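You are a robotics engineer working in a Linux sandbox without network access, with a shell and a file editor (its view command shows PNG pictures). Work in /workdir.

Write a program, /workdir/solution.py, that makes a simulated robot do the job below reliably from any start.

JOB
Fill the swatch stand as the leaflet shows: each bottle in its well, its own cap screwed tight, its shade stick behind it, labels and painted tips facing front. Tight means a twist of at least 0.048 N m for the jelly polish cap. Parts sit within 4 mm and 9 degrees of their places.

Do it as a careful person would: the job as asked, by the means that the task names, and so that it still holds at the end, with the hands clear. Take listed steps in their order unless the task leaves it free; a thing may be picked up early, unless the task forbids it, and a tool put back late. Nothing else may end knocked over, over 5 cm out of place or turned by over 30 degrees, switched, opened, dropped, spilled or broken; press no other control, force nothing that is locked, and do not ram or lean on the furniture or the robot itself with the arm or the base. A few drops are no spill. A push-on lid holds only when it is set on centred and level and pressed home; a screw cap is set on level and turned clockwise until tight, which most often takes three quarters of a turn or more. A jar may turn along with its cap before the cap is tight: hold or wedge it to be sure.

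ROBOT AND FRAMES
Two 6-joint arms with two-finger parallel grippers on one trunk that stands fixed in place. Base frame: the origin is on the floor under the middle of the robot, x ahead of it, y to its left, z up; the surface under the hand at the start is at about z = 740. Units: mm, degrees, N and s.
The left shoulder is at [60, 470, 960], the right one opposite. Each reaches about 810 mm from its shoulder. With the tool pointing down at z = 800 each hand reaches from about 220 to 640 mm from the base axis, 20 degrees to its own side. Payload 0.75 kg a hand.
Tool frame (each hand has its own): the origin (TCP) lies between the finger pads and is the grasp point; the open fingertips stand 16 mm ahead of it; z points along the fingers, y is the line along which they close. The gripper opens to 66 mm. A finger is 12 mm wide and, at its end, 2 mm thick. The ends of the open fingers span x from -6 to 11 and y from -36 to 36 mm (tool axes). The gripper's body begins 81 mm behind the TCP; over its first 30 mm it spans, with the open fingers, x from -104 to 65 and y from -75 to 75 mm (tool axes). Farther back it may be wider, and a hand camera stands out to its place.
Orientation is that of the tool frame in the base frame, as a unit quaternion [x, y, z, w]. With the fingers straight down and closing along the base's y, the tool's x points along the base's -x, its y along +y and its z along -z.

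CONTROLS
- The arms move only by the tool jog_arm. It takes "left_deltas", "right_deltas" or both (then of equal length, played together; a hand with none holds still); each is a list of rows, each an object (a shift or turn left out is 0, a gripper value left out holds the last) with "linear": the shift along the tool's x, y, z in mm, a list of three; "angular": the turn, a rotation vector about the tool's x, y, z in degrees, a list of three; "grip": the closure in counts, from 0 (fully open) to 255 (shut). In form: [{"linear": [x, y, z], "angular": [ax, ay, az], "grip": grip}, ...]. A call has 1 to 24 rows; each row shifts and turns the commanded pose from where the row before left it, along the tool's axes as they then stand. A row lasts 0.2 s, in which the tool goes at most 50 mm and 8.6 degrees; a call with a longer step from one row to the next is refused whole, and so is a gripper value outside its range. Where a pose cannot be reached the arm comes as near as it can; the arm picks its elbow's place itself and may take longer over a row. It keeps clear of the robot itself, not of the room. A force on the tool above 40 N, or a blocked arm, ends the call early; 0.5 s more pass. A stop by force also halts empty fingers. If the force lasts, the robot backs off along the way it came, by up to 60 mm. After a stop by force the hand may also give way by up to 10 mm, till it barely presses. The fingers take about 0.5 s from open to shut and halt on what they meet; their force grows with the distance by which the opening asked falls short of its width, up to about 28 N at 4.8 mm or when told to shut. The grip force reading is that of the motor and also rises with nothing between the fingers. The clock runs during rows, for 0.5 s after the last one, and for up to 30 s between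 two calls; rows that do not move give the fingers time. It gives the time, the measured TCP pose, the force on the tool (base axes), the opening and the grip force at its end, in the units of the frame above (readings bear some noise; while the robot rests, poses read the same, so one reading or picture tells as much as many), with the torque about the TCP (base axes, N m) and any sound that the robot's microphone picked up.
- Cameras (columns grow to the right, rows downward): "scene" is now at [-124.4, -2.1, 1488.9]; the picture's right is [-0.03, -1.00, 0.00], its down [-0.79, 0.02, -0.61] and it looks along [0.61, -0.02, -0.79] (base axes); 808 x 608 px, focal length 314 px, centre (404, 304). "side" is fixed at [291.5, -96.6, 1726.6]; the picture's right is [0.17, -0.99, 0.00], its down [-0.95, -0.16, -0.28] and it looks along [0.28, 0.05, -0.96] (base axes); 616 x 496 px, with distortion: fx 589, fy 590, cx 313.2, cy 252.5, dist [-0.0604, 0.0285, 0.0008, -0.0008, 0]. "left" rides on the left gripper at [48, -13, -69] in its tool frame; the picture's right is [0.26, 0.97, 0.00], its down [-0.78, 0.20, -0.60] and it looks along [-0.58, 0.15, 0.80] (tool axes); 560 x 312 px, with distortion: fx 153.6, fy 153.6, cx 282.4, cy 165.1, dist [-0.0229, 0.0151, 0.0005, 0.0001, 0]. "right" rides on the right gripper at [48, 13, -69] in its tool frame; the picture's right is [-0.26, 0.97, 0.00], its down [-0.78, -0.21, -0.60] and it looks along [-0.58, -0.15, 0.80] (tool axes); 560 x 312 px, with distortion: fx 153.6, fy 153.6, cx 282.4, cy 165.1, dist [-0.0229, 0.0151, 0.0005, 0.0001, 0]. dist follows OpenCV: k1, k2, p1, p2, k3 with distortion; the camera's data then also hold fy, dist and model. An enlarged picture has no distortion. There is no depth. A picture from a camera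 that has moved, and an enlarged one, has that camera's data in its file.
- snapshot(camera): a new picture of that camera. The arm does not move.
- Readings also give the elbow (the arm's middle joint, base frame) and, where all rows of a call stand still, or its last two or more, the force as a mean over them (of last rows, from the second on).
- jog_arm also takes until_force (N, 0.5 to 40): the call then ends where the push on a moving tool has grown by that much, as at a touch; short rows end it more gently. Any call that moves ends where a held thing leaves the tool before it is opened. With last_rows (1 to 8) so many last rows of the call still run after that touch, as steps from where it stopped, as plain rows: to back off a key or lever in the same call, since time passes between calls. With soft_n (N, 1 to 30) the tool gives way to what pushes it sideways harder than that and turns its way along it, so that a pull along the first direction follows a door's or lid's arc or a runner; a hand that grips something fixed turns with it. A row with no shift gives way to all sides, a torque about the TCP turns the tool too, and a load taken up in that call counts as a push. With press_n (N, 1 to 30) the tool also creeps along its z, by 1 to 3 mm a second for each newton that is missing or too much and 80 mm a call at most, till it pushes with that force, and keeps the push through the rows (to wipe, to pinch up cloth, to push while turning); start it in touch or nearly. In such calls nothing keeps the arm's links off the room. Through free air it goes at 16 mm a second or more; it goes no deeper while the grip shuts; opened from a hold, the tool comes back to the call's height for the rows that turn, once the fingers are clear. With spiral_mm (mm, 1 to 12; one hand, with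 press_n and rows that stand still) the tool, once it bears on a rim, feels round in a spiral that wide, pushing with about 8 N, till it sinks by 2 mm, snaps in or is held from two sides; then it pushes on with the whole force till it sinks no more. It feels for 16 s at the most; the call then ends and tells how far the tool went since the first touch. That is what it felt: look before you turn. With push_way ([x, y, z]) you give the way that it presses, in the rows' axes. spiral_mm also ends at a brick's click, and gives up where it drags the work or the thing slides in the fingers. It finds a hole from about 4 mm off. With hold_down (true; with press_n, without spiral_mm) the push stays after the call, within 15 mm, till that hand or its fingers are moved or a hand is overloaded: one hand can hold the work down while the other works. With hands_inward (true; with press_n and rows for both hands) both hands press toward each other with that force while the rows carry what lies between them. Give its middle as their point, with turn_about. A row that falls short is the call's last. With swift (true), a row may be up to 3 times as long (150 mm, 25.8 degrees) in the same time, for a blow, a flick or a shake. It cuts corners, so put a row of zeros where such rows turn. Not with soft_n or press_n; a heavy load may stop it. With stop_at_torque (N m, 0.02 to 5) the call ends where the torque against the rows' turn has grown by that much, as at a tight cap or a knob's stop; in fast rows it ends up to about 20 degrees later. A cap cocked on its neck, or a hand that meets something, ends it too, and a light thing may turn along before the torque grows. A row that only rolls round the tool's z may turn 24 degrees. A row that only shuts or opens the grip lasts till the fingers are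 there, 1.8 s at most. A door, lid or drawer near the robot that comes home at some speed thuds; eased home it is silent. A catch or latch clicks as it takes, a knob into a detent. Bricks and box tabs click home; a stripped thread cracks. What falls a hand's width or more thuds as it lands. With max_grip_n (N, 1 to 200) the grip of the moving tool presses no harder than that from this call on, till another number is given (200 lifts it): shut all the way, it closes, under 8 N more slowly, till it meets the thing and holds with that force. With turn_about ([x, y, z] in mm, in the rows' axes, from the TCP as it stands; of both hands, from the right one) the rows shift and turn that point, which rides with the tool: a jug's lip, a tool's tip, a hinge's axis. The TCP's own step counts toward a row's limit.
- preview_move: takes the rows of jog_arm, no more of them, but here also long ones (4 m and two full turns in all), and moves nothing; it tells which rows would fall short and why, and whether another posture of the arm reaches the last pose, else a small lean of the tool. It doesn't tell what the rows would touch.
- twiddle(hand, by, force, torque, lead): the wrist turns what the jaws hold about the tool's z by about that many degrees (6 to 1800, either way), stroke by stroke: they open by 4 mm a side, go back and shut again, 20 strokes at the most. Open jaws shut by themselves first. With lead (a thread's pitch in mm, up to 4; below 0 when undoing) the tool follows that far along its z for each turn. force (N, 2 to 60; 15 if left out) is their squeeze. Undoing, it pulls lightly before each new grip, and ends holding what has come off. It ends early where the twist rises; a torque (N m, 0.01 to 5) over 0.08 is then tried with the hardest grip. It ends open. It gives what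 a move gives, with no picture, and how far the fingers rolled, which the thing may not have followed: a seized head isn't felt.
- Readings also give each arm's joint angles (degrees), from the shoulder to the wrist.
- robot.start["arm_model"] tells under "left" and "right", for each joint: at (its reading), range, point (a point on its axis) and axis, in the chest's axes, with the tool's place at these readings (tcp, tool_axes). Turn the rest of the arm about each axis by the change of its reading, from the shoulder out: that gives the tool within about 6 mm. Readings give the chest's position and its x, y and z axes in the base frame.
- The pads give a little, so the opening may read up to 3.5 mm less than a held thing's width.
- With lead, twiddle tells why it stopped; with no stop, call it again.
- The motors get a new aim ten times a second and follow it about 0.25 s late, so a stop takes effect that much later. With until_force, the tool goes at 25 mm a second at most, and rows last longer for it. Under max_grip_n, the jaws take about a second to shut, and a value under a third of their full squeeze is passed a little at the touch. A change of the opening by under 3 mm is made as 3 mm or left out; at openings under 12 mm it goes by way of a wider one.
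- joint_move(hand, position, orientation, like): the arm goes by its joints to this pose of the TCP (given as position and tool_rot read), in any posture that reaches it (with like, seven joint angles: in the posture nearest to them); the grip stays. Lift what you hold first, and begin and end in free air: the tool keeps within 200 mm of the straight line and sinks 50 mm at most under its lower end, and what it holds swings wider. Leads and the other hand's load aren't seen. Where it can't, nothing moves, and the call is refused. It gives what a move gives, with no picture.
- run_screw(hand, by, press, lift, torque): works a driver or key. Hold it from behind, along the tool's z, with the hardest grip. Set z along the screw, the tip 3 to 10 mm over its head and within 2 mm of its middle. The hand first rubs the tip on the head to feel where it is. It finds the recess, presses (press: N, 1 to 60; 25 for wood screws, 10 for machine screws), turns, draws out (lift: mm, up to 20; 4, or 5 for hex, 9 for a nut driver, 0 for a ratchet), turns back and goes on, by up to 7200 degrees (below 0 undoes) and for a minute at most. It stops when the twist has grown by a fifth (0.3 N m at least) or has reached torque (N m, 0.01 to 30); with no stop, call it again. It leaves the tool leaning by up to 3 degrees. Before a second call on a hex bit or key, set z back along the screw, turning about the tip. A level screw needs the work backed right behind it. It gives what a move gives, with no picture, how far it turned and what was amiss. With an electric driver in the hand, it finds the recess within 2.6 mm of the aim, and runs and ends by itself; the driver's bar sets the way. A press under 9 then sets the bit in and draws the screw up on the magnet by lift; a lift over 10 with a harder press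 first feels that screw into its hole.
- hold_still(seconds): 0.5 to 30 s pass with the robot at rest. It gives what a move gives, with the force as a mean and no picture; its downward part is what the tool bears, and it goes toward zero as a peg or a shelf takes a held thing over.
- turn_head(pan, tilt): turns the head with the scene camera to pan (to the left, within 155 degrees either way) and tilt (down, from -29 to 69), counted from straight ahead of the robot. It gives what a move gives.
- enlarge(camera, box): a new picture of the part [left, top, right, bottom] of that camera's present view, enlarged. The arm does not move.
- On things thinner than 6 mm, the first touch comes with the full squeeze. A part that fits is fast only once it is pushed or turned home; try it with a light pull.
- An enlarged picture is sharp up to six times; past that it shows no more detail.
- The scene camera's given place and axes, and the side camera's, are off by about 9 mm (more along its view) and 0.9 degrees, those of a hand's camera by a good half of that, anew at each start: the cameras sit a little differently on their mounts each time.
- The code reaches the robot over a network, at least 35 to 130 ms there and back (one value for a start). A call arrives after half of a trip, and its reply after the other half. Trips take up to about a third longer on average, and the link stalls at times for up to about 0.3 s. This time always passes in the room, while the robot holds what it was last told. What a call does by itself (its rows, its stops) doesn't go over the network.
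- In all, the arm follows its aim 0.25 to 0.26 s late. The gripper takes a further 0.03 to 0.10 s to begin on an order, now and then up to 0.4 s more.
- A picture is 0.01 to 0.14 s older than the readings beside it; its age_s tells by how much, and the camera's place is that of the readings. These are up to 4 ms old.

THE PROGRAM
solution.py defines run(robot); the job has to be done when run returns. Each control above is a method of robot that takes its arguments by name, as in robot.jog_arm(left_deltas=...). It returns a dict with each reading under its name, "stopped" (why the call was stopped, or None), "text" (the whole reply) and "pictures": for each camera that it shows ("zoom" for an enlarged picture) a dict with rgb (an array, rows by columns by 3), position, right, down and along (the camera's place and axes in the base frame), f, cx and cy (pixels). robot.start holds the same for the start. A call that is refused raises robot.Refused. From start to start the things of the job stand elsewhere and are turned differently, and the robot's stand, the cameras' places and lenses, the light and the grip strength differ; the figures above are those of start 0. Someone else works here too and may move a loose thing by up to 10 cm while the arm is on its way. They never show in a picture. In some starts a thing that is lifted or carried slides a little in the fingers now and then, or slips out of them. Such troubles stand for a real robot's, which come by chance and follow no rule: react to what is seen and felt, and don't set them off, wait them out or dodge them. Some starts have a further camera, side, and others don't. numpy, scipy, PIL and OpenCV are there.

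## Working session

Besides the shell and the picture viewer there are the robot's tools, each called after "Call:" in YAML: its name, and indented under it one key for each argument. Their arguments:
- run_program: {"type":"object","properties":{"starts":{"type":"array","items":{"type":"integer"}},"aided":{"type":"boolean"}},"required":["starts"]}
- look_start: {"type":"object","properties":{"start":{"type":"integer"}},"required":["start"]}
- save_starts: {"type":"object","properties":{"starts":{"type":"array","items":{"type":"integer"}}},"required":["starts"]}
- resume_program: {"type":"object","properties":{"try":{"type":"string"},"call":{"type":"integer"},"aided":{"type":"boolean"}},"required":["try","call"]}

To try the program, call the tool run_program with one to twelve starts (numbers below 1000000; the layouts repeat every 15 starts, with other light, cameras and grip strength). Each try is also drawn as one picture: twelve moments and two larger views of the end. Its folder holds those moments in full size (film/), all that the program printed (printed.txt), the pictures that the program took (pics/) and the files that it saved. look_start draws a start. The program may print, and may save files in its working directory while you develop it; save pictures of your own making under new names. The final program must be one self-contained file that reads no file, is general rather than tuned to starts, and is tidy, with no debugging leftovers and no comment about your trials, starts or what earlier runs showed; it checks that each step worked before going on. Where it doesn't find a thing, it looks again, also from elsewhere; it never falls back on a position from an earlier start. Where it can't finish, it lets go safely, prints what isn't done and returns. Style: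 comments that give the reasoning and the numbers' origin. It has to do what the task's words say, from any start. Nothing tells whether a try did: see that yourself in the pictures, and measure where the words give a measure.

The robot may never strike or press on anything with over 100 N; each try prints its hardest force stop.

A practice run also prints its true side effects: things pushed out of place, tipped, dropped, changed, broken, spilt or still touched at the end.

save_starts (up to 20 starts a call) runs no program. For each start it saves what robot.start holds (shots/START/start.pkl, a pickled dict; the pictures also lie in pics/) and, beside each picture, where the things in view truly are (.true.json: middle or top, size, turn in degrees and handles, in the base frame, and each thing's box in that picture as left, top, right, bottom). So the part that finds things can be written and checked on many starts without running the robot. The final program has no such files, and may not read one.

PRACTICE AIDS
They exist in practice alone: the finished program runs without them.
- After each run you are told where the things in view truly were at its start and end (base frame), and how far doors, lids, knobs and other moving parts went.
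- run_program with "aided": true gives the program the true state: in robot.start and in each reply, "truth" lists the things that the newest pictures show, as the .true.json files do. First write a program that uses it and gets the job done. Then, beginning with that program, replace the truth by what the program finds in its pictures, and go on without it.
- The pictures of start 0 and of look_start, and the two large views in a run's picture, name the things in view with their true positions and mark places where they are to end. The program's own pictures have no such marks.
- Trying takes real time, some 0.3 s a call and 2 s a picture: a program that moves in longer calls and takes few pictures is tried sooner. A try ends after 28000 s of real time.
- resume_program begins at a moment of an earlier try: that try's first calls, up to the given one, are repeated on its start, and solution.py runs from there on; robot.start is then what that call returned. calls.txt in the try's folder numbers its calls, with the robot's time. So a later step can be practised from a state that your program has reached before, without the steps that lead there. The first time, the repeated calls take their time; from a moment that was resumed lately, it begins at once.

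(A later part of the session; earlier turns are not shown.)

```bash
cd /workdir; cat src/f_plan.py
```

```text
# --------------------------------------------------------------------------------------
# Planning: which arm takes a part, how, and where it is handed on
# --------------------------------------------------------------------------------------
SLACK = 13          # how much wider than a part the fingers open
LEG = 4             # the cost of one more carry
LAST_RESORT = 100   # the cost of letting a part topple
HAND_CORNERS = np.vstack([apply(frame, solid.corners) for solid, frame in hand_shapes(HERE, 30)])


def penalty(value, good, least):
    """A cost that grows as a value falls from good to least. Up to 3 below that it is a last resort."""
    lack = np.maximum(least - value, 0)
    return np.where(lack > 3, np.inf, 3 * (np.maximum(good - value, 0) / (good - least)) ** 2 + 4 * lack)


def strain(arm, tools):
    """The cost of tool poses for an arm. The straighter its elbow, the less evenly it moves."""
    return penalty(arm.reserve(tools), 16, 0) + penalty(arm.joints_for(tools)[..., 2], 70, 17) * 1.5


def next_step(world, part):
    """The first step of the cheapest way to bring a part to its goal: the arm, the part's pose,
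    the grasp, and whether that pose is the goal.

    Neither arm reaches all wells, and a turned part can't go in as it is taken, so a way may lead
    over stages. A step costs the more the nearer the arm comes to its joints' limits and the hand
    to other things; the latter is slow to work out, so that is done only along the way that
    looks best.
    """
    arms, mat = world.arms, world.kit.mat.pose
    holder = next((arm for arm in arms if arm.load is part), None)
    middle = arms[0].base.pose[1, 3]
    places = [(part.goal, 0)] + [(mat @ place, LAST_RESORT) for place in part.topples(middle)]
    ends = len(places)
    places += [(mat @ place, cost) for place, cost in part.stages(middle)]
    grasps = list(part.grasps)
    if holder:
        grasps.append(Grasp(inverse(part.place), holder.hand.opening, np.inf, part.final_grip))
    else:
        places.append((part.pose, np.inf))
    frames = np.array([place for place, _ in places])[:, None] @ np.array(part.spins)
    tools = frames[:, :, None] @ np.array([grasp.tool for grasp in grasps])
    place_costs = np.array([cost for _, cost in places])
    grasp_costs = np.array([grasp.cost + 1.5 * sum(grasp is failed for failed in part.failed_grasps) for grasp in grasps])
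    costs = np.array([strain(arm, tools) for arm in arms])          # arm, place, spin, grasp
    costs[:, (tools[..., 2, :3] @ HAND_CORNERS.T).min(-1) + tools[..., 2, 3] < TABLE_Z - 3] = np.inf
    costs[:, 0, :, [not grasp.final for grasp in grasps]] = np.inf
    others, checked = world.obstacles(part) + world.fences(), {}

    def crowding(place, spin, grasp):
        room = gap(hand_shapes(tools[place, spin, grasp], grasps[grasp].width + SLACK), others)
        if place and place_costs[place] < np.inf:       # a stage has to be free of all but table and mat
            room = min(room, gap([(solid, frames[place, spin]) for solid in part.solids], others[2:]) - 3)
        return penalty(room, 10, 0)

    while True:
        least, values = costs.min(2), np.where(np.arange(len(places)) < ends, 0, np.inf)
        for _ in range(3):
            setting = least + (values + place_costs)[:, None]
            taking = least + (setting.min(1) + grasp_costs + LEG)[:, None]
            values[ends:] = taking.min((0, 2))[ends:]
        steps, place = [], len(places) - 1
        while place >= ends and len(steps) < 8:
            if holder and not steps:
                arm, grasp = arms.index(holder), len(grasps) - 1
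            else:
                arm, grasp = np.unravel_index(taking[:, place].argmin(), taking[:, place].shape)
                steps.append((arm, place, grasp))
            place = setting[arm, :, grasp].argmin()
            steps.append((arm, place, grasp))
            if setting[arm, place, grasp] == np.inf or least[steps[0]] == np.inf:
                raise Trouble(f'there is no way to bring {part.name} to its place')
        steps = [(arm, (place, costs[arm, place, :, grasp].argmin(), grasp)) for arm, place, grasp in steps]
        fresh = {step for _, step in steps} - checked.keys()
        if not fresh:
            arm, (place, spin, grasp) = steps[0]
            return arms[arm], frames[place, spin], grasps[grasp], place == 0
        for step in fresh:
            checked[step] = crowding(*step)
            costs[(slice(None), *step)] += checked[step]
```

```bash
cd /workdir; cat src/g_work.py
```

```text
# --------------------------------------------------------------------------------------
# The work
# --------------------------------------------------------------------------------------
CARRYING_GRIP = 24
# The pads slip on a cap at about 0.0075 N m for each newton of grip, so this grip tightens it to
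# some twice what is asked, and to no more. The torque's reading is about as noisy as the 0.048 N m
# asked, so it has to show half as much again, and counts only once the whole thread is turned.
TURNING_GRIP, TIGHT, THREAD = 16, 0.072, 600
# Where to aim, in tolerances, when a part misses its hole.
SEEKING = np.array([(0, 0), (0, 0), (-2, 0), (2, 0), (0, 0), (0, 1.5), (0, -1.5), (-4, 0), (4, 0)])


def way_out(tool):
    """The direction in which a hand comes and goes: back and up."""
    return unit(1.5 * Z - tool[:3, 2])


def backed(tool, distance):
    return shift(distance * way_out(tool)) @ tool


class Job:
    def __init__(self, robot):
        self.robot, self.world = robot, World(robot)
        self.arms, self.kit, self.finished = self.world.arms, self.world.kit, set()

    # ---- getting about
    def room(self, arm, tool):
        """The gap between a hand with its load and all else."""
        movers = hand_shapes(tool, arm.hand.opening)
        if arm.load:
            movers += [(solid, tool @ arm.load.place) for solid in arm.load.solids]
        return gap(movers, self.world.obstacles() + self.world.fences())

    def travel(self, arm, end):
        """Swing to a tool pose, rising on the way as far as is needed to clear everything."""
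        def raised(joints, height):
            tool = arm.tool_at(joints)
            tool = above(tool, max(height - tool[2, 3], 0))
            back = unit((apply(arm.base.pose, shoulder_of(arm.side)) - tool[:3, 3]) * (1, 1, 0))
            pulled = [arm.joints_for(shift(pull * back) @ tool) for pull in range(0, 130, 10)]
            return next((j for j in pulled if j[2] > min(joints[2], 35) - 1), pulled[-1]).clip(LOWEST, HIGHEST)

        def shortfall(stops):
            """How far the way falls short of a gap that widens to 18 mm away from its ends."""
            tools = [arm.tool_at(a + share * (b - a)) for a, b in zip([arm.joints] + stops, stops)
                     for share in np.linspace(0, 1, 2 + int(abs(b - a).max() / 3))]
            ends = [(tool[:3, 3], self.room(arm, tool)) for tool in (tools[0], tools[-1])]
            return max(min(18, *(room + 0.2 * np.linalg.norm(tool[:3, 3] - point) for point, room in ends))
                       - self.room(arm, tool) for tool in tools)

        end, best = arm.joints_for(end).clip(LOWEST, HIGHEST), (np.inf, None)
        for height in (None, 80, 110, 140, 180, 220):
            stops = [end]
            if height:
                stops = [raised(joints, height) for joints in (arm.joints, end)
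                         if arm.tool_at(joints)[2, 3] < height] + stops
            best = min(best, (shortfall(stops), stops), key=lambda way: way[0])
            if best[0] < 1.5:
                break
        arm.swing(*best[1])

    def park(self, but=None):
        """Take the arms aside, out of each other's way and of the head's view."""
        for arm in self.arms:
            if arm is not but and abs(arm.joints - arm.parked).max() > 8:
                self.travel(arm, arm.tool_at(arm.parked))
                arm.hand.loosen(spread(2, 5))       # so far from the working postures it misreads otherwise

    def look_round(self):
        self.park()
        self.world.survey()

    def begin(self):
        """Find everything, and learn from a few postures over the kit how the arms misread."""
        for arm in self.arms:
            arm.wake()
        for pan, tilt in ((0, 48), (8, 54), (-8, 42), (25, 48), (-25, 48)):
            self.robot.turn_head(pan=pan, tilt=tilt)
            if self.world.find_kit():
                break
        else:
            raise Trouble('the kit is not in sight')
        self.world.survey()
        for arm in self.arms:
            for y in (250, 150, 330):
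                self.travel(arm, arm.base.pose @ hand_pose((310, arm.side * y, 875), 0, -15))
                if self.world.calibrate_camera(arm):
                    break
            for x, y, z, yaw, tilt in ((-70, 110, 140, 0, 10), (-40, 70, 110, 0, 35),
                                       (-60, 130, 100, -35, 25), (-40, 220, 110, 10, 20)):
                self.travel(arm, hand_pose((x, arm.side * y, z), arm.side * yaw, tilt))
                self.world.hand_view(arm)
            self.park()

    # ---- taking and putting
    def take(self, part):
        """Take a part and lift it clear; or return at once if a closer look changes the plan."""
        arm, frame, grasp, _ = next_step(self.world, part)
        planned, tool, part.last_grasp = part.pose, inverse(part.pose) @ frame @ grasp.tool, grasp
        self.park(but=arm)
        arm.open_to(grasp.width + SLACK)
        self.travel(arm, backed(part.pose @ tool, 48))
        self.world.watch(part, arm, True)
        if np.linalg.norm(twist_between(planned, part.pose, part.middle) * (0.6, 0.6, 0.6, 1, 1, 1)) > 12:
            return
        arm.run_up(backed(part.pose @ tool, 20), PINCH, 22 * way_out(arm.tool))
        self.world.watch(part, arm)
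        for _ in range(3):
            arm.run_up(part.pose @ tool, PINCH, 16 * way_out(arm.tool))
            self.world.choose(self.world.track(part, self.world.hand_view(arm, part)))     # the fingers may shade it
            if np.linalg.norm(twist_between(arm.tool, part.pose @ tool, PINCH)[3:] * (1, 1, 0.6)) < 1.5:
                break
        if gap(hand_shapes(part.pose @ tool, arm.hand.opening), part.bearer.shapes) < 0.5:
            arm.sink(apply(arm.tool, PINCH), 4)     # to be sure that the fingers touch the ground
        arm.shut(CARRYING_GRIP)
        if not grasp.width - 4 < arm.hand.opening < grasp.width + 2.5:
            raise Trouble(f'the fingers shut to {arm.hand.opening:.0f} mm on {part.name}, not to {grasp.width:.0f}')
        self.disturb(part.bearer)
        part.move_to(arm.hand, part.pose)
        part.loosen(spread(*TAKEN, arm.tool[:3, :3]), apply(arm.tool, PINCH))
        part.final_grip, part.turned = grasp.final, 0
        self.finished.discard(part)
        arm.line(above(arm.tool, part.lift), 4)
        self.world.watch_load(arm)

    def disturb(self, block):
        """A block that has been pushed on may have slid."""
        if block in self.kit.loose[1:]:
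            block.loosen(sliding(0.25, 0.8))

    def release(self, arm, frame):
        arm.load.lay(frame)
        arm.open_to(arm.hand.opening + SLACK)

    def lower(self, arm, frame, stride=3.0):
        """Bring the load to a pose. Where it meets something, each mm too far presses with 0.7 N."""
        arm.line(frame @ inverse(arm.load.place), stride)

    def hover(self, arm, frame, point, tolerance, tries):
        """Bring the load to a pose in free air, with most care for one point of it."""
        place = arm.load.place
        arm.settle(frame @ inverse(place), apply(place, point), 14 * Z, tolerance, tries)

    def enter(self, arm, spin, point, mouth, rocking):
        """Lead a point of the load into the mouth of its goal: line it up just over that, and sink."""
        def height():
            return apply(part.pose, point)[2] - mouth

        def over(aside, lift):
            goal = part.goal @ spin
            arc = arm.own_rates(apply(goal, point))[3:, 1]      # the way that it will sink
            return shift(np.r_[aside, mouth - apply(goal, point)[2]] + lift * arc / arc[2]) @ goal

        part = arm.load
        self.hover(arm, over((0, 0), 5), point, 99, 1)
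        self.world.watch_load(arm, True)
        for aside in SEEKING * part.tolerance:
            self.hover(arm, over(aside, 2.5), point, np.r_[part.tolerance, 4], 4)
            for depth, rock in ((4, 0), (6, rocking), (6, rocking)):
                if height() > -3.2 and (height() < -1 or rock or depth == 4):
                    arm.sink(apply(part.pose, point), height() + depth, rock)
            self.disturb(self.kit.stand)
            self.world.watch_load(arm, True)
            if height() < -2.8:
                return
            arm.sink(apply(part.pose, point), -7)
        raise Trouble(f'{part.name} does not go in')

    def insert(self, arm, spin):
        """Lead the load into its goal, mouth by mouth, and press it down."""
        part = arm.load
        for entry in part.entries:
            self.enter(arm, spin, *entry)
        for height in (-1, -4):
            if part.pose[2, 3] > part.goal[2, 3] + 2.5:
                self.lower(arm, above(part.goal @ spin, height), 2.5)
        if part.pose[2, 3] > part.goal[2, 3] + 6:
            raise Trouble(f'{part.name} does not go all the way down')

    def put(self, part):
        """Carry a held part to its goal or to a stage, let go, and see that it stays there."""
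        arm, target, _, final = next_step(self.world, part)
        spin = inverse(part.goal) @ target
        self.travel(arm, above(target, part.lift + 8 if final else 20) @ inverse(part.place))
        view = self.world.watch_load(arm, True)
        if final:
            if not view.shares.get(self.kit.stand):
                raise Trouble('the stand is not where it was thought to be')
            if isinstance(part, Cap):
                self.world.choose(self.world.track(part.bottle, view))
            self.insert(arm, spin)
            self.release(arm, part.goal)
            part.loosen(spread(0, (0, 0, 2)))
        else:
            for height, tries in ((7, 1), (3, 3)):
                self.hover(arm, above(target, height), part.middle, (2, 2, 3), tries)
                self.world.watch_load(arm, True)
            arm.sink(apply(part.pose, part.middle), (part.pose - target)[2, 3] + 2)
            self.release(arm, part.pose)
        arm.line(backed(arm.tool, 22))
        self.world.watch(part, arm)
        arm.line(backed(arm.tool, 26), 10)
        if part.is_at(part.goal) and part.pose[2, 3] < part.goal[2, 3] + 3 and not isinstance(part, Cap):
            self.finished.add(part)

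    def set_down(self, arm):
        """Leave a load that can't be brought to its place on the bare table."""
        part, spot = arm.load, apply(arm.base.pose, (350, arm.side * 150, 0))
        place = part.resting(part.pose[:3, :3], part.middle, spot, TABLE_Z)
        self.travel(arm, above(place, 25) @ inverse(part.place))
        self.lower(arm, place)
        self.release(arm, place)
        arm.line(backed(arm.tool, 45))

    def empty_hands(self):
        for arm in self.arms:
            if arm.load:
                self.attempt(self.set_down, arm)

    # ---- screwing
    def plan_strokes(self, cap):
        """The arm, the grasp and the first and last yaw of the best stroke of up to 120 degrees. A
        long one saves time, but one that strains the arm would drag the stand about."""
        others, best = self.world.obstacles(cap, cap.bottle) + self.world.fences(), (-np.inf,)
        yaws = np.arange(150, -151, -10)
        for arm, tilt in product(self.arms, (20, 28, 36, 44, 52)):
            grasp = grasp_of(21, 0, tilt)
            tools = [pose(turn(yaw * Z), cap.goal[:3, 3]) @ grasp for yaw in yaws]
            costs = [cost if cost < 5 and gap(hand_shapes(tool, 16.4 + SLACK), others, 8) > 5 else np.inf
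                     for tool, cost in zip(tools, strain(arm, np.array(tools)))]
            for first, steps in product(range(len(yaws) - 4), range(4, 13)):
                run = costs[first:first + steps + 1]
                merit = 10 * len(run) - tilt / 2 - 30 * max(run) - abs(yaws[first] - 5 * len(run)) / 20
                if merit > best[0]:
                    best = merit, arm, grasp, yaws[first], yaws[first + len(run) - 1]
        if len(best) == 1:
            raise Trouble(f'there is no room to turn {cap.name}')
        return best[1:]

    def twist(self, arm):
        """The torque with which a hand turns clockwise about the vertical. It is read about the
        tool's own axis, since only that joint has little friction."""
        torques = []
        for _ in range(3):
            arm.read(self.robot.hold_still(seconds=0.5))
            torques.append(arm.torque)
        return np.mean(torques, 0) @ arm.reading[:3, 2] / arm.reading[2, 2]

    def tighten(self, cap):
        """Turn a cap stroke by stroke till the fingers slip on it twice with enough torque.
        The well holds the bottle."""
        def tool(yaw, offset=0):
            return pose(turn(yaw * Z), cap.goal[:3, 3] + offset) @ grasp

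        def stroke(start, end, offsets):
            arm.follow([arm.joints_for(tool(start + share * (end - start), offsets(share)))
                        for share in eased(3 + int(abs(end - start) / 9))])

        def grip(yaw, force):
            arm.settle(tool(yaw), PINCH, 16 * Z, (1.2, 1.2, 2.5))
            arm.shut(force)
            if not 13 < arm.hand.opening < 18:
                raise Trouble(f'the fingers missed {cap.name}')

        def let_go():
            arm.open_to(16.4 + SLACK)
            self.disturb(self.kit.stand)
            cap.lay(cap.goal)
            bottle.lay(bottle.goal)
            bottle.loosen(sliding(8, 0))

        def bottle_yaw():
            """Look, with the fingers open round the cap or over it."""
            self.world.choose(self.world.track(bottle, self.world.watch(cap, arm)))
            return yaw_of(inverse(bottle.goal) @ bottle.pose)

        bottle = cap.bottle
        arm, grasp, first, last = self.plan_strokes(cap)
        self.park(but=arm)
        arm.open_to(16.4 + SLACK)
        self.travel(arm, tool(first, 30 * Z))
        firm = 0
        for _ in range(2 * THREAD // (first - last) + 2):
            bottle_yaw()
            grip(first, TURNING_GRIP if cap.turned < THREAD + 400 else 28)
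            # Aiming lower follows the thread. Aiming at where the stand first stood keeps it there.
            push = np.r_[(WELLS[cap.shade] - bottle.goal[:3, 3])[:2].clip(-2, 2), -1.5]
            stroke(first, last, lambda share: share * push)
            cap.turned += first - last
            firm = firm + 1 if cap.turned >= THREAD and self.twist(arm) > TIGHT else 0
            if firm == 2:
                break
            let_go()
            stroke(last, first, lambda share: 16 * min(5 * share, 1) * Z)
        else:
            raise Trouble(f'{cap.name} does not get tight')
        # The bottle has been turned to the end of its play in the well: turn it back to the middle.
        yaw, askew = last, -8
        for tries_left in (3, 2, 1, 0):
            stroke(yaw, yaw - askew, lambda share: 0)
            let_go()
            yaw, askew = yaw - askew, bottle_yaw()
            if abs(askew) < 3.5 or not tries_left:
                break
            grip(yaw, TURNING_GRIP)
        arm.line(above(arm.tool, 30))
        if abs(askew) > 7:
            raise Trouble(f'{bottle.name} does not face front')
        self.finished.add(cap)

    # ---- the whole
    def done(self, part):
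        return part.is_at(part.goal) and part in self.finished

    def hunt(self, part):
        """Look from above, with the hands' cameras, for a part that the head can't see."""
        for arm in self.arms:
            self.park(but=arm)
            for x, y in product((-30, -150), (330, 200, 70)):
                self.travel(arm, hand_pose((x, arm.base.pose[1, 3] + arm.side * y, 150), 0, 0))
                self.world.find([part], [self.world.hand_view(arm)])
                if part.bearer:
                    return
        raise Trouble(f'{part.name} is not in sight')

    def recover(self):
        """After a mishap: let go of nothing that is truly held, get clear, and look afresh."""
        for arm in self.arms:
            arm.jog([{}])
            if arm.load and arm.hand.opening < 5:
                arm.load.move_to(None)
            if not arm.load:
                arm.open_to(min(arm.hand.opening + SLACK, 36))
            if arm.tool[2, 3] < 130:
                arm.line(above(arm.tool, 40), 4)
        self.look_round()

    def advance(self, part):
        """Do the next step that a part needs."""
        if not part.bearer:
            self.hunt(part)
        elif not part.at_rest:
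            self.put(part)
        elif isinstance(part, Cap) and part.is_at(part.goal):
            self.tighten(part)
        else:
            self.take(part)

    def attempt(self, step, *arguments):
        """Do a step, and tell whether it worked; if not, recover from it."""
        for recovering in range(4):
            try:
                self.recover() if recovering else step(*arguments)
                return not recovering
            except Trouble as trouble:
                print(f'Trying again, since {trouble}.')
        raise Trouble('the arms do not get clear')

    def finish(self, part):
        """Bring a part to its place, and after a mishap try again from how things then are."""
        mishaps = 0
        for _ in range(24):
            if self.done(part) or mishaps > 4 or isinstance(part, Cap) and not self.done(part.bottle):
                break
            if not self.attempt(self.advance, part):
                mishaps += 1
                part.failed_grasps.append(part.last_grasp)      # the grip may be to blame
                part.final_grip &= mishaps % 2 == 1
        self.empty_hands()

    def work(self):
        """Bottles, then caps, then sticks; what fails is tried again after the rest."""
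        self.begin()
        for _ in range(3):
            for part in self.world.parts:
                self.finish(part)
            self.attempt(self.look_round)
            if all(map(self.done, self.world.parts)):
                break


def run(robot):
    job = Job(robot)
    for step in (job.work, job.empty_hands):
        try:
            step()
        except (Trouble, robot.Refused) as trouble:
            print(f'Stopped, since {trouble}.')
    left = [part.name for part in job.world.parts if not job.done(part)]
    print('Not done: ' + ', '.join(left) if left else 'The stand is filled and the caps are tight.')
```

```bash
cd /workdir; cat src/d_arm.py
```

```text
# --------------------------------------------------------------------------------------
# The arm
# --------------------------------------------------------------------------------------
UPPER_ARM, ELBOW_BEND = math.hypot(60, 300), math.atan2(60, 300)
FOREARM, HAND = 300.0, 199.8        # link lengths, as in robot.start['arm_model']
# Joint ranges, a little inside of the told ones. The elbow stays off 11, where the arm is
# stretched, and the wrist's bend off zero, where its two rolls flip. A degree counts the more
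# the farther it moves the hand.
LOWEST = np.array([-171, -100, 18, -171, 14, -171])
HIGHEST = np.array([171, 69, 174, 171, 120, 171])
WEIGHTS = np.array([2.5, 2.5, 0.7, 1, 1, 1])


class Trouble(Exception):
    """A step did not work out."""


def shoulder_of(side):
    return np.array([60, side * 470, 960])


def chain(side, joints):
    """Tool pose in the base frame, and a point and the axis of each joint."""
    steps = ((-side * Z, shoulder_of(side)), (Y, (0, 0, 0)), (Y, (60, 0, 300)),
             (-side * Z, (0, 0, FOREARM)), (Y, (0, 0, 0)), (-side * Z, (0, 0, 0)))
    frame, points, axes = np.eye(4), [], []
    for (axis, offset), angle in zip(steps, joints):
        frame = frame @ pose(turn(axis * angle), offset)
        points.append(frame[:3, 3])
        axes.append(frame[:3, :3] @ axis)
    return frame @ shift(HAND * Z), np.array(points), np.array(axes)


def joints_of(side, tool):
    """The joint angles for tool poses in the base frame; out of reach, the arm is stretched."""
    x, y, z = np.moveaxis(tool[..., :3, 3] - HAND * tool[..., :3, 2] - shoulder_of(side), -1, 0)
    span = np.sqrt(x * x + y * y + z * z).clip(50, UPPER_ARM + FOREARM - 0.01)
    waist = np.arctan2(y, x)
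    upper = np.arctan2(np.hypot(x, y), z) - np.arccos((UPPER_ARM ** 2 + span ** 2 - FOREARM ** 2) / (2 * UPPER_ARM * span))
    fore = upper + np.arccos((span ** 2 - UPPER_ARM ** 2 - FOREARM ** 2) / (2 * UPPER_ARM * FOREARM))
    # The tool's x and z axes as seen from the forearm give the wrist's three angles.
    ahead, aside, up = np.moveaxis(tool[..., :3, :3], (-2, -1), (0, 1))
    ahead, aside = np.cos(waist) * ahead + np.sin(waist) * aside, np.cos(waist) * aside - np.sin(waist) * ahead
    across, along = np.cos(fore) * ahead - np.sin(fore) * up, np.sin(fore) * ahead + np.cos(fore) * up
    return np.stack([-side * waist, upper - ELBOW_BEND, fore - upper + ELBOW_BEND,
                     -side * np.arctan2(aside[2], across[2]), np.arccos(along[2].clip(-1, 1)),
                     -side * np.arctan2(along[1], -along[0])], -1) / RAD


def eased(count):
    """Shares of a way that start and stop gently."""
    shares = np.arange(1, count + 1) / count
    return shares ** 2 * (3 - 2 * shares)


def glide(start, end, count):
    return [start + share * (end - start) for share in eased(count)]


class Hand(Body):
    """Its place on the wrist is what the joints' biases leave unexplained. That changes with the
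    posture, so it fades as the arm moves on."""
    DOUBT = spread(0.25, 0.9)
    middle, opening = PINCH, 66

    def marks(self, view, screens):
        marks = np.concatenate([visible_marks(view, [solid], frame, [])
                                for solid, frame in finger_shapes(self.pose, self.opening, FINGER_ENDS)])
        return marks[apply(inverse(self.pose), marks[:, 0])[:, 2] > -19]

    def fade(self, kept):
        self.place = between(HERE, self.place, kept)
        self.scale_doubt(kept)
        self.loosen((1 - kept ** 2) * self.DOUBT)
        self.belief.refresh()


class Arm(Body):
    """One arm. As a body it is the wrist, and its place is the bias of each joint's reading.

    A joint comes to rest off its command: by a sag, and by its friction against the way in which
    it last went (both measured in free air). The commands are sent ahead by these.
    """
    SAG = np.array([0, 1.03, 0.26, 0, 0.16, 0])
    FRICTION = np.array([0.14, 0.93, 0.34, 0.16, 0.26, 0.18])
    WEIGHT = np.array([0, 0.52, 0, 0, 0, 0])                    # more of both, times the shoulder's sine
    SMALLEST = np.array([0.03, 0.03, 0.06, 0.2, 0.1, 0.3])      # steps of about 0.3 mm at the fingers
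    SMOOTH = np.array([0.45, 1.2, 1.5, 1.5, 1.5, 0.1])          # over shorter ways they move in jerks

    def __init__(self, robot, belief, name):
        self.robot, self.name, self.side = robot, name, 1 if name == 'left' else -1
        self.joints, self.ways, self.surplus = np.zeros((3, 6))
        super().__init__(Body(belief), np.zeros(6))
        self.base, self.hand = self.bearer, Hand(self)
        belief.doubt[self.span, self.span] = np.diag(np.array([0.3, 1, 1.2, 3, 2, 2.5]) ** 2)
        self.read(robot.start)
        self.hand.fade(0)
        self.aim = None                         # the commanded pose, in the base frame
        self.camera = Camera(robot, name, self.hand, inverse(self.reading) @ camera_pose(robot.start['pictures'][name]))
        # Parked, the hand is out of the way, and its camera looks along the stand from the side.
        self.parked = joints_of(self.side, hand_pose((450, self.side * 380, 1060), -self.side * 78, 47))

    def refresh(self):
        tool, self.points, self.axes = chain(self.side, self.joints + self.place)
        self.pose = self.bearer.pose @ tool

    def correct(self, change):
        self.place = self.place + change

    def own_rates(self, pivot):
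        points, axes = apply(self.base.pose, self.points), self.axes @ self.base.pose[:3, :3].T
        return np.c_[axes, np.cross(axes, pivot - points) * RAD].T

    def read(self, reply):
        self.reading = pose(Rotation.from_quat(reply[self.name + '_tool_rot']).as_matrix(),
                            reply[self.name + '_position'])
        # The joints read to 0.1 degrees, which is a millimetre at the hand; the position refines them.
        joints = np.delete(reply[self.name + '_joint angles'], 2)
        tool, points, axes = chain(self.side, joints)
        rates = np.cross(axes, tool[:3, 3] - points).T * RAD
        self.joints = joints + np.linalg.pinv(rates) @ (self.reading - tool)[:3, 3]
        self.hand.opening = reply[self.name + '_gripper_width']
        self.torque = np.array(reply[self.name + '_wrist_torque'])
        self.belief.refresh()

    @property
    def tool(self):
        return self.hand.pose

    @property
    def load(self):
        return next((body for body in self.belief.bodies if body.bearer is self.hand and body.solids), None)

    def tool_at(self, joints):
        return self.base.pose @ chain(self.side, joints + self.place)[0] @ self.hand.place

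    def joints_for(self, tool):
        return joints_of(self.side, inverse(self.base.pose) @ tool @ inverse(self.hand.place)) - self.place

    def reserve(self, tool):
        """How far all joints stay within their ranges at tool poses."""
        joints = self.joints_for(tool)
        return (WEIGHTS * np.minimum(joints - LOWEST, HIGHEST - joints)).min(-1)

    # ---- moving
    def wake(self):
        """Go to the parked pose by joint_move, since only then the commanded pose is known."""
        self.aim = chain(self.side, self.parked)[0]
        self.read(self.robot.joint_move(hand=self.name, position=self.aim[:3, 3].tolist(),
                                        orientation=Rotation.from_matrix(self.aim[:3, :3]).as_quat().tolist(),
                                        like=np.insert(self.parked, 2, 0).tolist()))
        self.hand.fade(0)

    def rows_to(self, aim):
        """Rows that take the command to aim, within a row's limits of 50 mm and 8.6 degrees. They
        are rounded as the robot rounds them, or the command would drift off unnoticed."""
        twist, rows = twist_between(self.aim, aim), []
        count = math.ceil(max(np.linalg.norm(twist[:3]) / 8, np.linalg.norm(twist[3:]) / 48, 1e-6))
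        for k in range(count):
            step = inverse(self.aim) @ between(self.aim, aim, 1 / (count - k))
            linear, angular = step[:3, 3].round(1), turn_of(step).round(2)
            self.aim = self.aim @ pose(turn(angular), linear)
            rows.append({'linear': linear.tolist(), 'angular': angular.tolist()})
        return rows

    def jog(self, rows, **options):
        for first in range(0, len(rows), 24):
            before = self.joints
            reply = self.robot.jog_arm(**{self.name + '_deltas': rows[first:first + 24]}, **options)
            self.read(reply)
            way = np.linalg.norm(self.joints - before) / 60
            self.hand.fade(math.exp(-0.03 - way - way ** 2))
            if reply['stopped']:
                self.aim, self.surplus = self.reading, np.zeros(6)
                raise Trouble(f'the {self.name} arm was {reply["stopped"]}')

    def command_for(self, joints):
        weight = self.WEIGHT * math.sin(joints[1] * RAD)
        return joints - self.SAG - 2 * weight + self.ways * (self.FRICTION + weight) + self.surplus

    def follow(self, path):
        """Go through joint angles, a row for each."""
        rows, passed = [], self.joints
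        for joints in np.clip(path, LOWEST - 2, HIGHEST):
            moving = abs(joints - passed) > self.SMALLEST
            self.ways, passed = np.where(moving, np.sign(joints - passed), self.ways), np.where(moving, joints, passed)
            rows += self.rows_to(chain(self.side, self.command_for(joints))[0])
        self.jog(rows + [{}])

    def swing(self, *stops):
        """Go from one set of joint angles to the next, at up to 150 mm and 35 degrees a second."""
        path, self.surplus = [self.joints], np.zeros(6)
        for joints in stops:
            distance = np.linalg.norm(twist_between(self.tool_at(path[-1]), self.tool_at(joints))[3:])
            path += glide(path[-1], joints, 2 + int(max(distance / 20, abs(joints - path[-1]).max() / 4.5)))
        self.follow(path[1:])

    def straight(self, start, end, stride):
        """The joint angles along a straight way between tool poses, about stride mm apart."""
        twist = twist_between(start, end)
        count = 2 + int(max(np.linalg.norm(twist[3:]) / stride, np.linalg.norm(twist[:3]) / 4))
        return [self.joints_for(between(start, end, share)) for share in eased(count)]

    def line(self, tool, stride=6.0):
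        self.follow(self.straight(self.tool, tool, stride))

    def run_up(self, tool, point, away):
        """Come to a pose from a start that lies away from it, to within a millimetre. For that all
        joints have to run a fair way; so the start is also turned a little about a point of the hand.
        Half of what a joint then misses by is made up for from there on."""
        end, pivot = self.joints_for(tool).clip(LOWEST, HIGHEST), apply(tool, point)
        turns = grid(range(-6, 7, 2), (-3, -1.5, 0, 1.5, 3), [0])[:, :2] @ np.array([Z, tool[:3, 1]])
        starts = np.array([motion(np.r_[turned, away], pivot) @ tool for turned in turns])
        merits = ((abs(self.joints_for(starts) - end) / self.SMOOTH).clip(0, 1).sum(1)
                  - 0.05 * np.linalg.norm(turns, axis=1) + self.reserve(starts).clip(None, 0))
        path = self.straight(self.tool, starts[merits.argmax()], 7)
        self.follow(path + path[-1:] + glide(path[-1], end, 4 + int(np.linalg.norm(away) / 6)))
        self.surplus = (self.surplus + (end - self.joints) / 2).clip(-1, 1)

    def settle(self, tool, point, away, tolerance, tries=3):
        """Run up till a point of the hand is within tolerance of its place, along x, y and z."""
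        for _ in range(tries):
            self.run_up(tool, point, away)
            if np.linalg.norm(twist_between(self.tool, tool, point)[3:] / tolerance) < 1:
                break

    def sink(self, point, depth, rock=0):
        """Lower a point by the shoulder alone; that leaves the other joints where they were set.
        Waist and elbow may meanwhile rock it twice round a circle of rock mm, which frees it from a rim."""
        rates, count = self.own_rates(point)[3:], 12 if rock else 4
        path = np.array(glide(self.joints, self.joints - np.eye(6)[1] * depth / rates[2, 1], count))
        angles = np.arange(1, count)[:, None] * math.pi / 3 + (0, math.pi / 2)
        path[:-1, [0, 2]] += rock * np.sin(angles) / np.linalg.norm(rates[:2, [0, 2]], axis=0)
        self.follow(path)

    def open_to(self, width):
        if abs(width - self.hand.opening) > 2:
            self.jog([{'grip': round(255 * (1 - min(width, 66) / 66))}])

    def shut(self, force):
        self.jog([{'grip': 255}], max_grip_n=force)
```

```bash
cd /workdir; cat src/e_world.py
```

```text
# --------------------------------------------------------------------------------------
# What the robot knows of the table, and how it looks at it
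# --------------------------------------------------------------------------------------
FLIP = pose(turn(180 * Z))
FOUND, GOOD, SURE = 0.35, 0.65, 0.8     # merits (0 to 1) with which a thing counts as found, and so on
CLOSE = 230         # the focal length at which a hand's camera shows a whole part and the stand
INK = 0.15          # strokes at least this deep are print
CREEP = spread(0.2, 0.15)       # how far a part may move from one look to the next
# Doubts of a part's place in the hand, in the tool's axes: just taken, and after a slide. The pads
# leave it freest to turn about the line along which they close.
TAKEN, SLID = ((1.5, 3, 1.5), (0.8, 1, 0.8)), ((3, 7, 3), (3, 0.7, 3))


class World:
    def __init__(self, robot):
        self.belief = Belief()
        self.arms = [Arm(robot, self.belief, name) for name in ('left', 'right')]
        self.head = Body(self.belief)
        self.eye = Camera(robot, 'scene', self.head, HERE)
        self.kit = kit = Kit(self.belief)
        bottles = [Bottle(kit, shade) for shade in range(6)]
        self.parts = (bottles + [Cap(kit, shade, bottles[shade]) for shade in range(6)]
                      + [Stick(kit, shade) for shade in range(6)])
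        self.clutter = []

    def obstacles(self, *without):
        """(solid, pose) of the blocks and of the parts that are not in a hand."""
        bodies = self.kit.blocks + [part for part in self.parts if part.at_rest]
        return [shape for body in bodies if body not in without for shape in body.shapes]

    def fences(self):
        """(solid, pose) of what else the hands have to keep off."""
        return [(solid, HERE) for solid in self.clutter + [LEAFLET]] + [(PLATFORM, self.arms[0].base.pose)]

    def screens(self, view, *without):
        """(solid, pose) of all that may be in a view's way."""
        screens = self.obstacles(*without)
        for arm in self.arms:
            screens += finger_shapes(arm.tool, arm.hand.opening, FINGER_ENDS, FINGER_ROOTS)
            if arm.camera is not view.camera:
                screens += [(solid, arm.tool) for solid in PALM]
            if arm.load and arm.load not in without:
                screens += arm.load.shapes
        return screens

    # ---- learning from a view
    def fit(self, view, body):
        """Lay a body's outline onto a view's edges, and correct the belief by that. Gives the
        share of the outline that was found."""
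        belief, frame, eye = self.belief, body.pose, view.pose
        before, pivot = belief.save(), apply(frame, body.middle)
        rates = body.rates(pivot) - view.camera.rates(pivot)
        doubt = rates @ belief.doubt @ rates.T + spread(0.002, 0.005)
        gain = belief.doubt @ rates.T @ np.linalg.inv(doubt)

        def take_in(twist):
            for _ in range(2):      # the second time for what is not linear
                seen = eye @ inverse(view.pose) @ body.pose
                belief.correct(gain @ twist_between(seen, motion(twist, pivot) @ frame, body.middle))

        def marks_at(twist):
            take_in(twist)
            screens = self.screens(view, *[body] * (body in self.parts))
            marks = moved(eye @ inverse(view.pose), body.marks(view, screens))
            belief.restore(before)
            return marks

        twist, doubt_after, share = align(view, marks_at, pivot, doubt)
        take_in(twist)
        belief.doubt -= gain @ (doubt - doubt_after) @ gain.T
        return share

    def choose(self, trials, least=FOUND):
        """Go through trials, each of which changes the belief and yields a merit, till one is sure.
        The best one's belief is kept and its merit given; none below least counts."""
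        before = self.belief.save()
        best, kept = 0.0, before
        for merit in trials:
            if merit > max(best, least):
                best, kept = merit, self.belief.save()
            self.belief.restore(before)
            if best >= SURE:
                break
        self.belief.restore(kept)
        return best

    def locate(self, view):
        """Learn from the blocks' outlines where the camera is and where they are. The block that
        shows most goes first. If that fits poorly, the mat does, with the camera in more doubt,
        and a block that then fits far better elsewhere has been shoved."""
        def block_trials(block, doubtful):
            yield self.fit(view, block)
            if doubtful and block is not mat and counts[block] >= 60:
                block.loosen(sliding(1.5, 5))
                share = self.fit(view, block)
                yield 0.7 * share * (share > SURE)

        def trials(blocks):
            for doubtful, weight in ((False, 1), (True, 0.9)):
                for block in blocks:
                    block.loosen(sliding(0.02, 0.1) * (block is not mat))
                shares = {block: self.choose(block_trials(block, doubtful), 0.45) for block in blocks}
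                merit = weight * np.average(list(shares.values()), weights=[counts[block] for block in blocks])
                outcomes[merit] = shares
                yield merit
                view.camera.bearer.loosen(spread(0.8, 5))
                blocks.sort(key=lambda block: block is not mat or counts[mat] < 60)

        mat, screens = self.kit.mat, self.screens(view)
        counts = {block: count for block in self.kit.loose if (count := len(block.marks(view, screens))) >= 15}
        outcomes = {0: dict.fromkeys(counts, 0)}
        view.shares = outcomes[self.choose(trials(sorted(counts, key=counts.get, reverse=True)), 0.1) if counts else 0]
        return view

    def hand_view(self, arm, part=None):
        """Look with a hand's camera, at a part and what is below it if one is given."""
        if not part:
            return self.locate(arm.camera.look())
        corners = np.vstack([apply(frame, solid.corners) for solid, frame in part.shapes])
        distance = np.linalg.norm(corners[0] - arm.camera.pose[:3, 3])
        return self.locate(arm.camera.look(max(CLOSE, 1.4 * distance), np.vstack([corners + 8 * Z, corners - 20 * Z])))

    # ---- the kit
    def find_kit(self):
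        """Find the kit anywhere on the table before the robot, and set the frame by it. Tells
        whether it was found."""
        def trials():
            self.head.move_to(self.belief, shift((-550, 0, TABLE_Z - 740)) @ told)      # the table is at about 740
            marks = visible_marks(view, [block.solids[0] for block in self.kit.loose], HERE, [])
            self.head.move_to(self.belief, inverse(sweep(view, marks, 0 * Z, 210)) @ self.head.pose)
            self.head.loosen(spread(0.7, 8))        # the camera's told pose is off by about that
            self.head.loosen(sliding(1, 4), 0 * Z)
            for block in self.kit.loose[1:]:
                block.loosen(sliding(0.3, 1))
            self.locate(view)
            yield min(view.shares.get(block, 0) for block in self.kit.loose[:2])

        view = self.eye.look(600)
        told = camera_pose(view.picture)
        if not self.choose(trials(), 0.5):
            return False
        kit = told @ inverse(view.pose)
        for arm in self.arms:
            arm.base.move_to(self.belief, inverse(pose(turn(yaw_of(kit) * Z), kit[:3, 3])))     # the kit is level
            arm.base.loosen(spread((0.2, 0.2, 1), 15), 0 * Z)
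        bare = view.project(grid(range(-200, -110, 10), range(-200, 200, 10), [TABLE_Z]))[0]
        self.eye.grey = np.median(view.sample(bare), 0)
        return True

    def find_blocks(self, view):
        """See that the blocks are where they were, and search round any that is not."""
        def trials(block):
            marks = visible_marks(view, block.solids + block.patches, block.pose, [])
            block.move_to(block.bearer, sweep(view, marks, apply(block.pose, block.middle), 110) @ block.pose)
            block.loosen(sliding(1.5, 3))
            yield self.fit(view, block)

        for block, share in self.locate(view).shares.items():
            if share < 0.5:
                self.choose(trials(block), GOOD)

    def find_clutter(self, view):
        """Fence in the big coloured things beside the kit. On the side that faces the camera,
        which is the kit's side, their outline in the picture is their outline on the table."""
        ground = view.on_level(view.pixels, TABLE_Z)
        beside = (abs(ground[..., 1]) > 312) | (ground[..., 0] < MAT_FRONT - 2)
        near = (abs(ground[..., 1]) < 560) & (ground[..., 0] > -260) & (ground[..., 0] < 150)
        coloured = ((view.colours[1] != 0) & beside & near).astype(np.uint8)
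        coloured = cv2.morphologyEx(coloured, cv2.MORPH_OPEN, np.ones((17, 17)))    # 27 mm: no part
        count, labels = cv2.connectedComponents(coloured)
        self.clutter = []
        for label in range(1, count):
            outline = cv2.convexHull(ground[labels == label][:, :2].astype(np.float32))
            outline = cv2.approxPolyDP(outline, 2, True)[:, 0]
            self.clutter.append(Solid([(x, y, z) for x, y in outline for z in (TABLE_Z, 60)], spacing=6))

    def calibrate_camera(self, arm):
        """Find the camera's true place on the hand from the fingers' outlines at three openings,
        and the table's colour. The hand must be over the bare table."""
        def trials():
            arm.camera.loosen(spread(1.0, (4, 4, 8), arm.camera.pose[:3, :3]))
            shares = []
            for width in (66, 40, 20):
                arm.open_to(width)
                view = arm.camera.look(340, apply(arm.tool, [5 * Z]))
                shares.append(self.fit(view, arm.hand))
                if width == 66:
                    grey = np.percentile(view.picture['rgb'].reshape(-1, 3), 75, axis=0)
            arm.camera.grey = grey
            arm.camera.scale_doubt(0)
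            yield min(shares)

        return self.choose(trials(), GOOD)

    # ---- judging a part's pose
    def ink(self, part, view, frame):
        """How deep the strokes are where a part's number should be (0 to 1); None if out of sight."""
        points, eye = apply(frame, part.printed[0]), view.pose[:3, 3]
        if (unit(eye - points[0]) @ frame[:3, :3] @ part.printed[1] < 0.3 or not view.shows(points).all()
                or hidden(eye, points, self.screens(view, part)).mean() > 0.3):
            return None
        values = view.sample(view.project(points)[0]).mean(1)
        picture = values.reshape(len(np.unique(part.printed[0][:, 1])), -1)
        paper = cv2.morphologyEx(picture, cv2.MORPH_CLOSE, np.ones((7, 7)))
        return float(np.percentile(1 - picture / np.maximum(paper, 1), 85))

    def read_label(self, part, view):
        """A bottle has the same outline from behind: turn its pose round if the label says so."""
        if isinstance(part, Bottle) and not part.is_at(part.goal):
            front, back = self.ink(part, view, part.pose), self.ink(part, view, part.pose @ FLIP)
            if front is not None and front < INK or back is not None and back > INK:
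                part.lay(part.pose @ FLIP, 0.3)

    def paint(self, part, view, strict=False):
        """Where a view has a part's colour. The navy stand has the hue of Ice, but less chroma."""
        chroma, shades = view.colours
        mask = shades == part.shade
        if strict and part.shade == 2:
            mask &= (chroma > 24) | ~view.cover(self.kit.stand.shapes)
        return mask.astype(np.float32)

    def rims(self, part, view, frame, screens):
        """Pixels 1.3 mm inside and outside of the outline of a part's painted solids."""
        marks = visible_marks(view, part.solids[-2:], frame, screens, True)
        pixels, normals = view.normals(marks)
        offsets = normals * 1.3 * view.focal / view.project(marks[:, :1])[1]
        return pixels - offsets, pixels + offsets

    def likeness(self, part, view, mask, frame):
        """How far (0 to 1) a view has a part's colour and number where a pose has them."""
        inside = self.rims(part, view, frame, self.screens(view, part))[0]
        if len(inside) < 20 or not view.shows(apply(frame, part.painted), 20):
            return 0.0
        painted = view.sample(inside, view.cover([(solid, frame) for solid in part.stickers]).astype(np.float32)) < 0.1
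        likeness = view.sample(inside, mask) @ painted / max(painted.sum(), 15)
        if isinstance(part, Stick) or (isinstance(part, Cap) and not part.shade):
            front, back = (self.ink(part, view, frame @ turned) for turned in (HERE, FLIP))
            if front is not None:
                likeness *= 1 if front > INK else 0.4
            elif back is not None:      # a stick's back is blank, as are most false finds of white
                likeness *= 0.4 if back > INK else 0.9 if part.shade else 0.6
        return likeness

    def merit(self, part, view, mask):
        """Fit a part at rest to a view, and tell how sure it then is that it's there."""
        share = self.fit(view, part)
        self.read_label(part, view)
        if not any(map(part.is_at, part.seat_poses)) and gap(part.shapes, self.obstacles(part), 0) < -3:
            return 0.0
        # Grey is everywhere, so for a white part the outline counts twice.
        return share ** (1 if part.shade else 2) * self.likeness(part, view, mask, part.pose)

    # ---- searching for parts
    def unlike_surroundings(self, part, view, scale):
        """How far (0 to 1) each pixel stands out from the bare table, mat or block that it is on."""
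        grey, result = view.image.mean(2), np.zeros(view.image.shape[:2], np.float32)
        taken = view.cover(self.screens(view, part, *self.kit.blocks) + [(solid, HERE) for solid in self.clutter])
        taken |= view.on_level(view.pixels, TABLE_Z)[..., 0] > LEAFLET.corners[:, 0].min()
        for block in self.kit.blocks[::-1]:
            region = view.cover(block.shapes) | (block is self.kit.table)
            bare = cv2.erode((region & ~taken).astype(np.float32), np.ones((int(5 * scale),) * 2))
            usual, share = (cv2.blur(image, (int(70 * scale),) * 2) for image in (grey * bare, bare))
            usual /= share + 1e-6
            # On a dark top white is lighter; on a light one its shaded side is darker.
            result += bare * (np.where(usual > 110, abs(grey - usual), grey - usual) / 20).clip(0, 1)
            taken |= region
        return result

    def guesses(self, part, view, mask, rests):
        """The likeliest poses of a part in these rests, under the blobs of its colour that
        nothing else explains."""
        scale = view.focal / np.linalg.norm(view.pose[:3, 3] - view.on_level(view.size / 2, MAT_Z))
        printed = patch(WELLS[part.shade] + BAR, 4, 21) if part.shade else patch(BAR + 5 * X, 10, 142)
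        alike = [shape for other in self.parts for shape in other.shapes if other is not part and other.shade == part.shade]
        mask = mask * ~view.cover(alike + [(printed, self.kit.stand.pose)] + [(solid, HERE) for solid in self.clutter])
        if not part.shade:
            mask = mask * self.unlike_surroundings(part, view, scale)
        blobs = cv2.GaussianBlur(mask, (0, 0), 5 * scale) - cv2.blur(mask, (int(60 * scale),) * 2)
        peaks = np.argwhere((blobs > 0.15) & (blobs == cv2.dilate(blobs, np.ones((int(14 * scale),) * 2))))
        nudges = grid(range(-8, 9, 2), range(-8, 9, 2), [0])[:, None, :2] * scale
        fences, guesses = self.clutter + [LEAFLET], []
        for pixel, rest, block in product(peaks[np.argsort(-blobs[tuple(peaks.T)])][:10, ::-1],
                                          rests, self.kit.blocks[:4]):
            height = apply(part.resting(rest, part.painted, Z, block.top), part.painted)[2]
            over = view.on_level(pixel, height)
            tried = []
            for yaw in range(0, 180 if rest[2, 2] > 0.9 else 360, 15):
                frame = part.resting(turn(yaw * Z) @ rest, part.painted, over, block.top)
                spot = apply(frame, part.middle) * (1, 1, 0)
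                if self.kit.block_under(spot) is not block or min(fence.distance(spot) for fence in fences) < -5:
                    continue
                inside, outside = self.rims(part, view, frame, [])
                if len(inside) >= 25:
                    fits = (view.sample(inside + nudges, mask) - view.sample(outside + nudges, mask)).mean(1)
                    nudge = view.on_level(pixel + nudges[fits.argmax(), 0], height) - over
                    tried.append((fits.max(), shift(nudge) @ frame))
            guesses += sorted(tried, key=lambda guess: -guess[0])[:3]
        return [frame for fit, frame in sorted(guesses, key=lambda guess: -guess[0])[:12] if fit > 0.15]

    def track(self, part, view):
        """Trials of a part at rest where it last was."""
        mask = self.paint(part, view)
        part.loosen(CREEP)
        yield self.merit(part, view, mask)
        part.lay(part.pose, 1.6)
        yield 0.9 * self.merit(part, view, mask)

    def search(self, part, views, rests):
        """Trials of a part where it last was and in its free seats or, given rests, anywhere."""
        for view in views:
            mask = self.paint(part, view, True)
            if rests:
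                guesses = self.guesses(part, view, mask, rests)
            else:
                if part.bearer and view.shows(apply(part.pose, part.painted), 20):
                    yield from self.track(part, view)
                guesses = [seat for seat in part.seat_poses if not any(other.is_at(seat) for other in self.parts)]
            for guess in guesses:
                if self.likeness(part, view, mask, guess) > FOUND:
                    part.lay(guess)
                    yield self.merit(part, view, mask)

    def find(self, parts, views):
        """Find parts in views, trying the likelier things first. White comes last, since it is
        told from its surroundings only once the rest is known. A part that was seen from near by
        to be in its place needs less to be believed there."""
        merits = {}
        for part in sorted(parts, key=lambda part: not part.shade):
            placed = part.is_at(part.goal)
            merits[part] = self.choose(self.search(part, views, None), FOUND / (2 if placed else 1))
            if not merits[part]:
                part.move_to(None)
            elif placed and part.is_at(part.goal):
                merits[part] += 1
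        for rests in (slice(1), slice(1), slice(1, None)):      # twice, since parts hide each other
            for part in [part for part, merit in merits.items() if merit < GOOD]:
                least = max(1.25 * merits[part], FOUND)
                merits[part] = self.choose(self.search(part, views, part.rests[rests]), least) or merits[part]
        return merits

    def survey(self):
        """Find the blocks and all loose parts with the head's camera; the arms must be parked.
        What is not clearly seen on the mat or near it is looked for all round it."""
        view = self.eye.look(600)
        self.find_blocks(view)
        self.find_clutter(view)
        views, wanted = [], [part for part in self.parts if part.at_rest or not part.bearer]
        for places in (grid([20], (220, 0, -240), [0]), grid((-170, 20), (420, 150, -150, -420), [0])):
            views += [self.locate(self.eye.look(1600, [place])) for place in places]
            wanted = [part for part, merit in self.find(wanted, views).items() if merit < GOOD]
            if not wanted:
                break

    # ---- following a part from near by
    def watch(self, part, arm, anew=False):
        """Look at a part at rest with a hand's camera, and correct its place. Looked at anew, it
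        may turn out to lie otherwise or elsewhere."""
        view = self.hand_view(arm, part)
        if not (self.find([part], [view])[part] if anew else self.choose(self.track(part, view), FOUND / 2)):
            raise Trouble(f'{part.name} is not where it was thought to be')
        return view

    def watch_load(self, arm, across=False):
        """Look at what a hand holds, and correct its place in the hand. Earlier looks count on,
        since they may have shown what is now hidden, unless a slide fits clearly better.

        The hand's own camera lies in the plane in which a part swings between the fingers, and
        hardly sees that swing. The parked hand's camera sees it from across the table.
        """
        def trials():
            slid = spread(*SLID, arm.tool[:3, :3])
            for doubt, weight in ((CREEP, 1), (slid, 0.9), (9 * slid, 0.82)):
                part.loosen(doubt, apply(arm.tool, PINCH))
                yield weight * np.mean([self.fit(view, part) for view in views])

        part = arm.load
        views = [self.hand_view(arm, part)]
        if across:
            before, view = self.belief.save(), self.hand_view(self.arms[arm is self.arms[0]], part)
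            if view.shares.get(self.kit.stand) and len(part.marks(view, self.screens(view, part))) >= 25:
                views.insert(0, view)
            else:
                self.belief.restore(before)
        if not self.choose(trials()):
            raise Trouble(f'{part.name} does not show in the {arm.name} hand')
        return views[-1]
```

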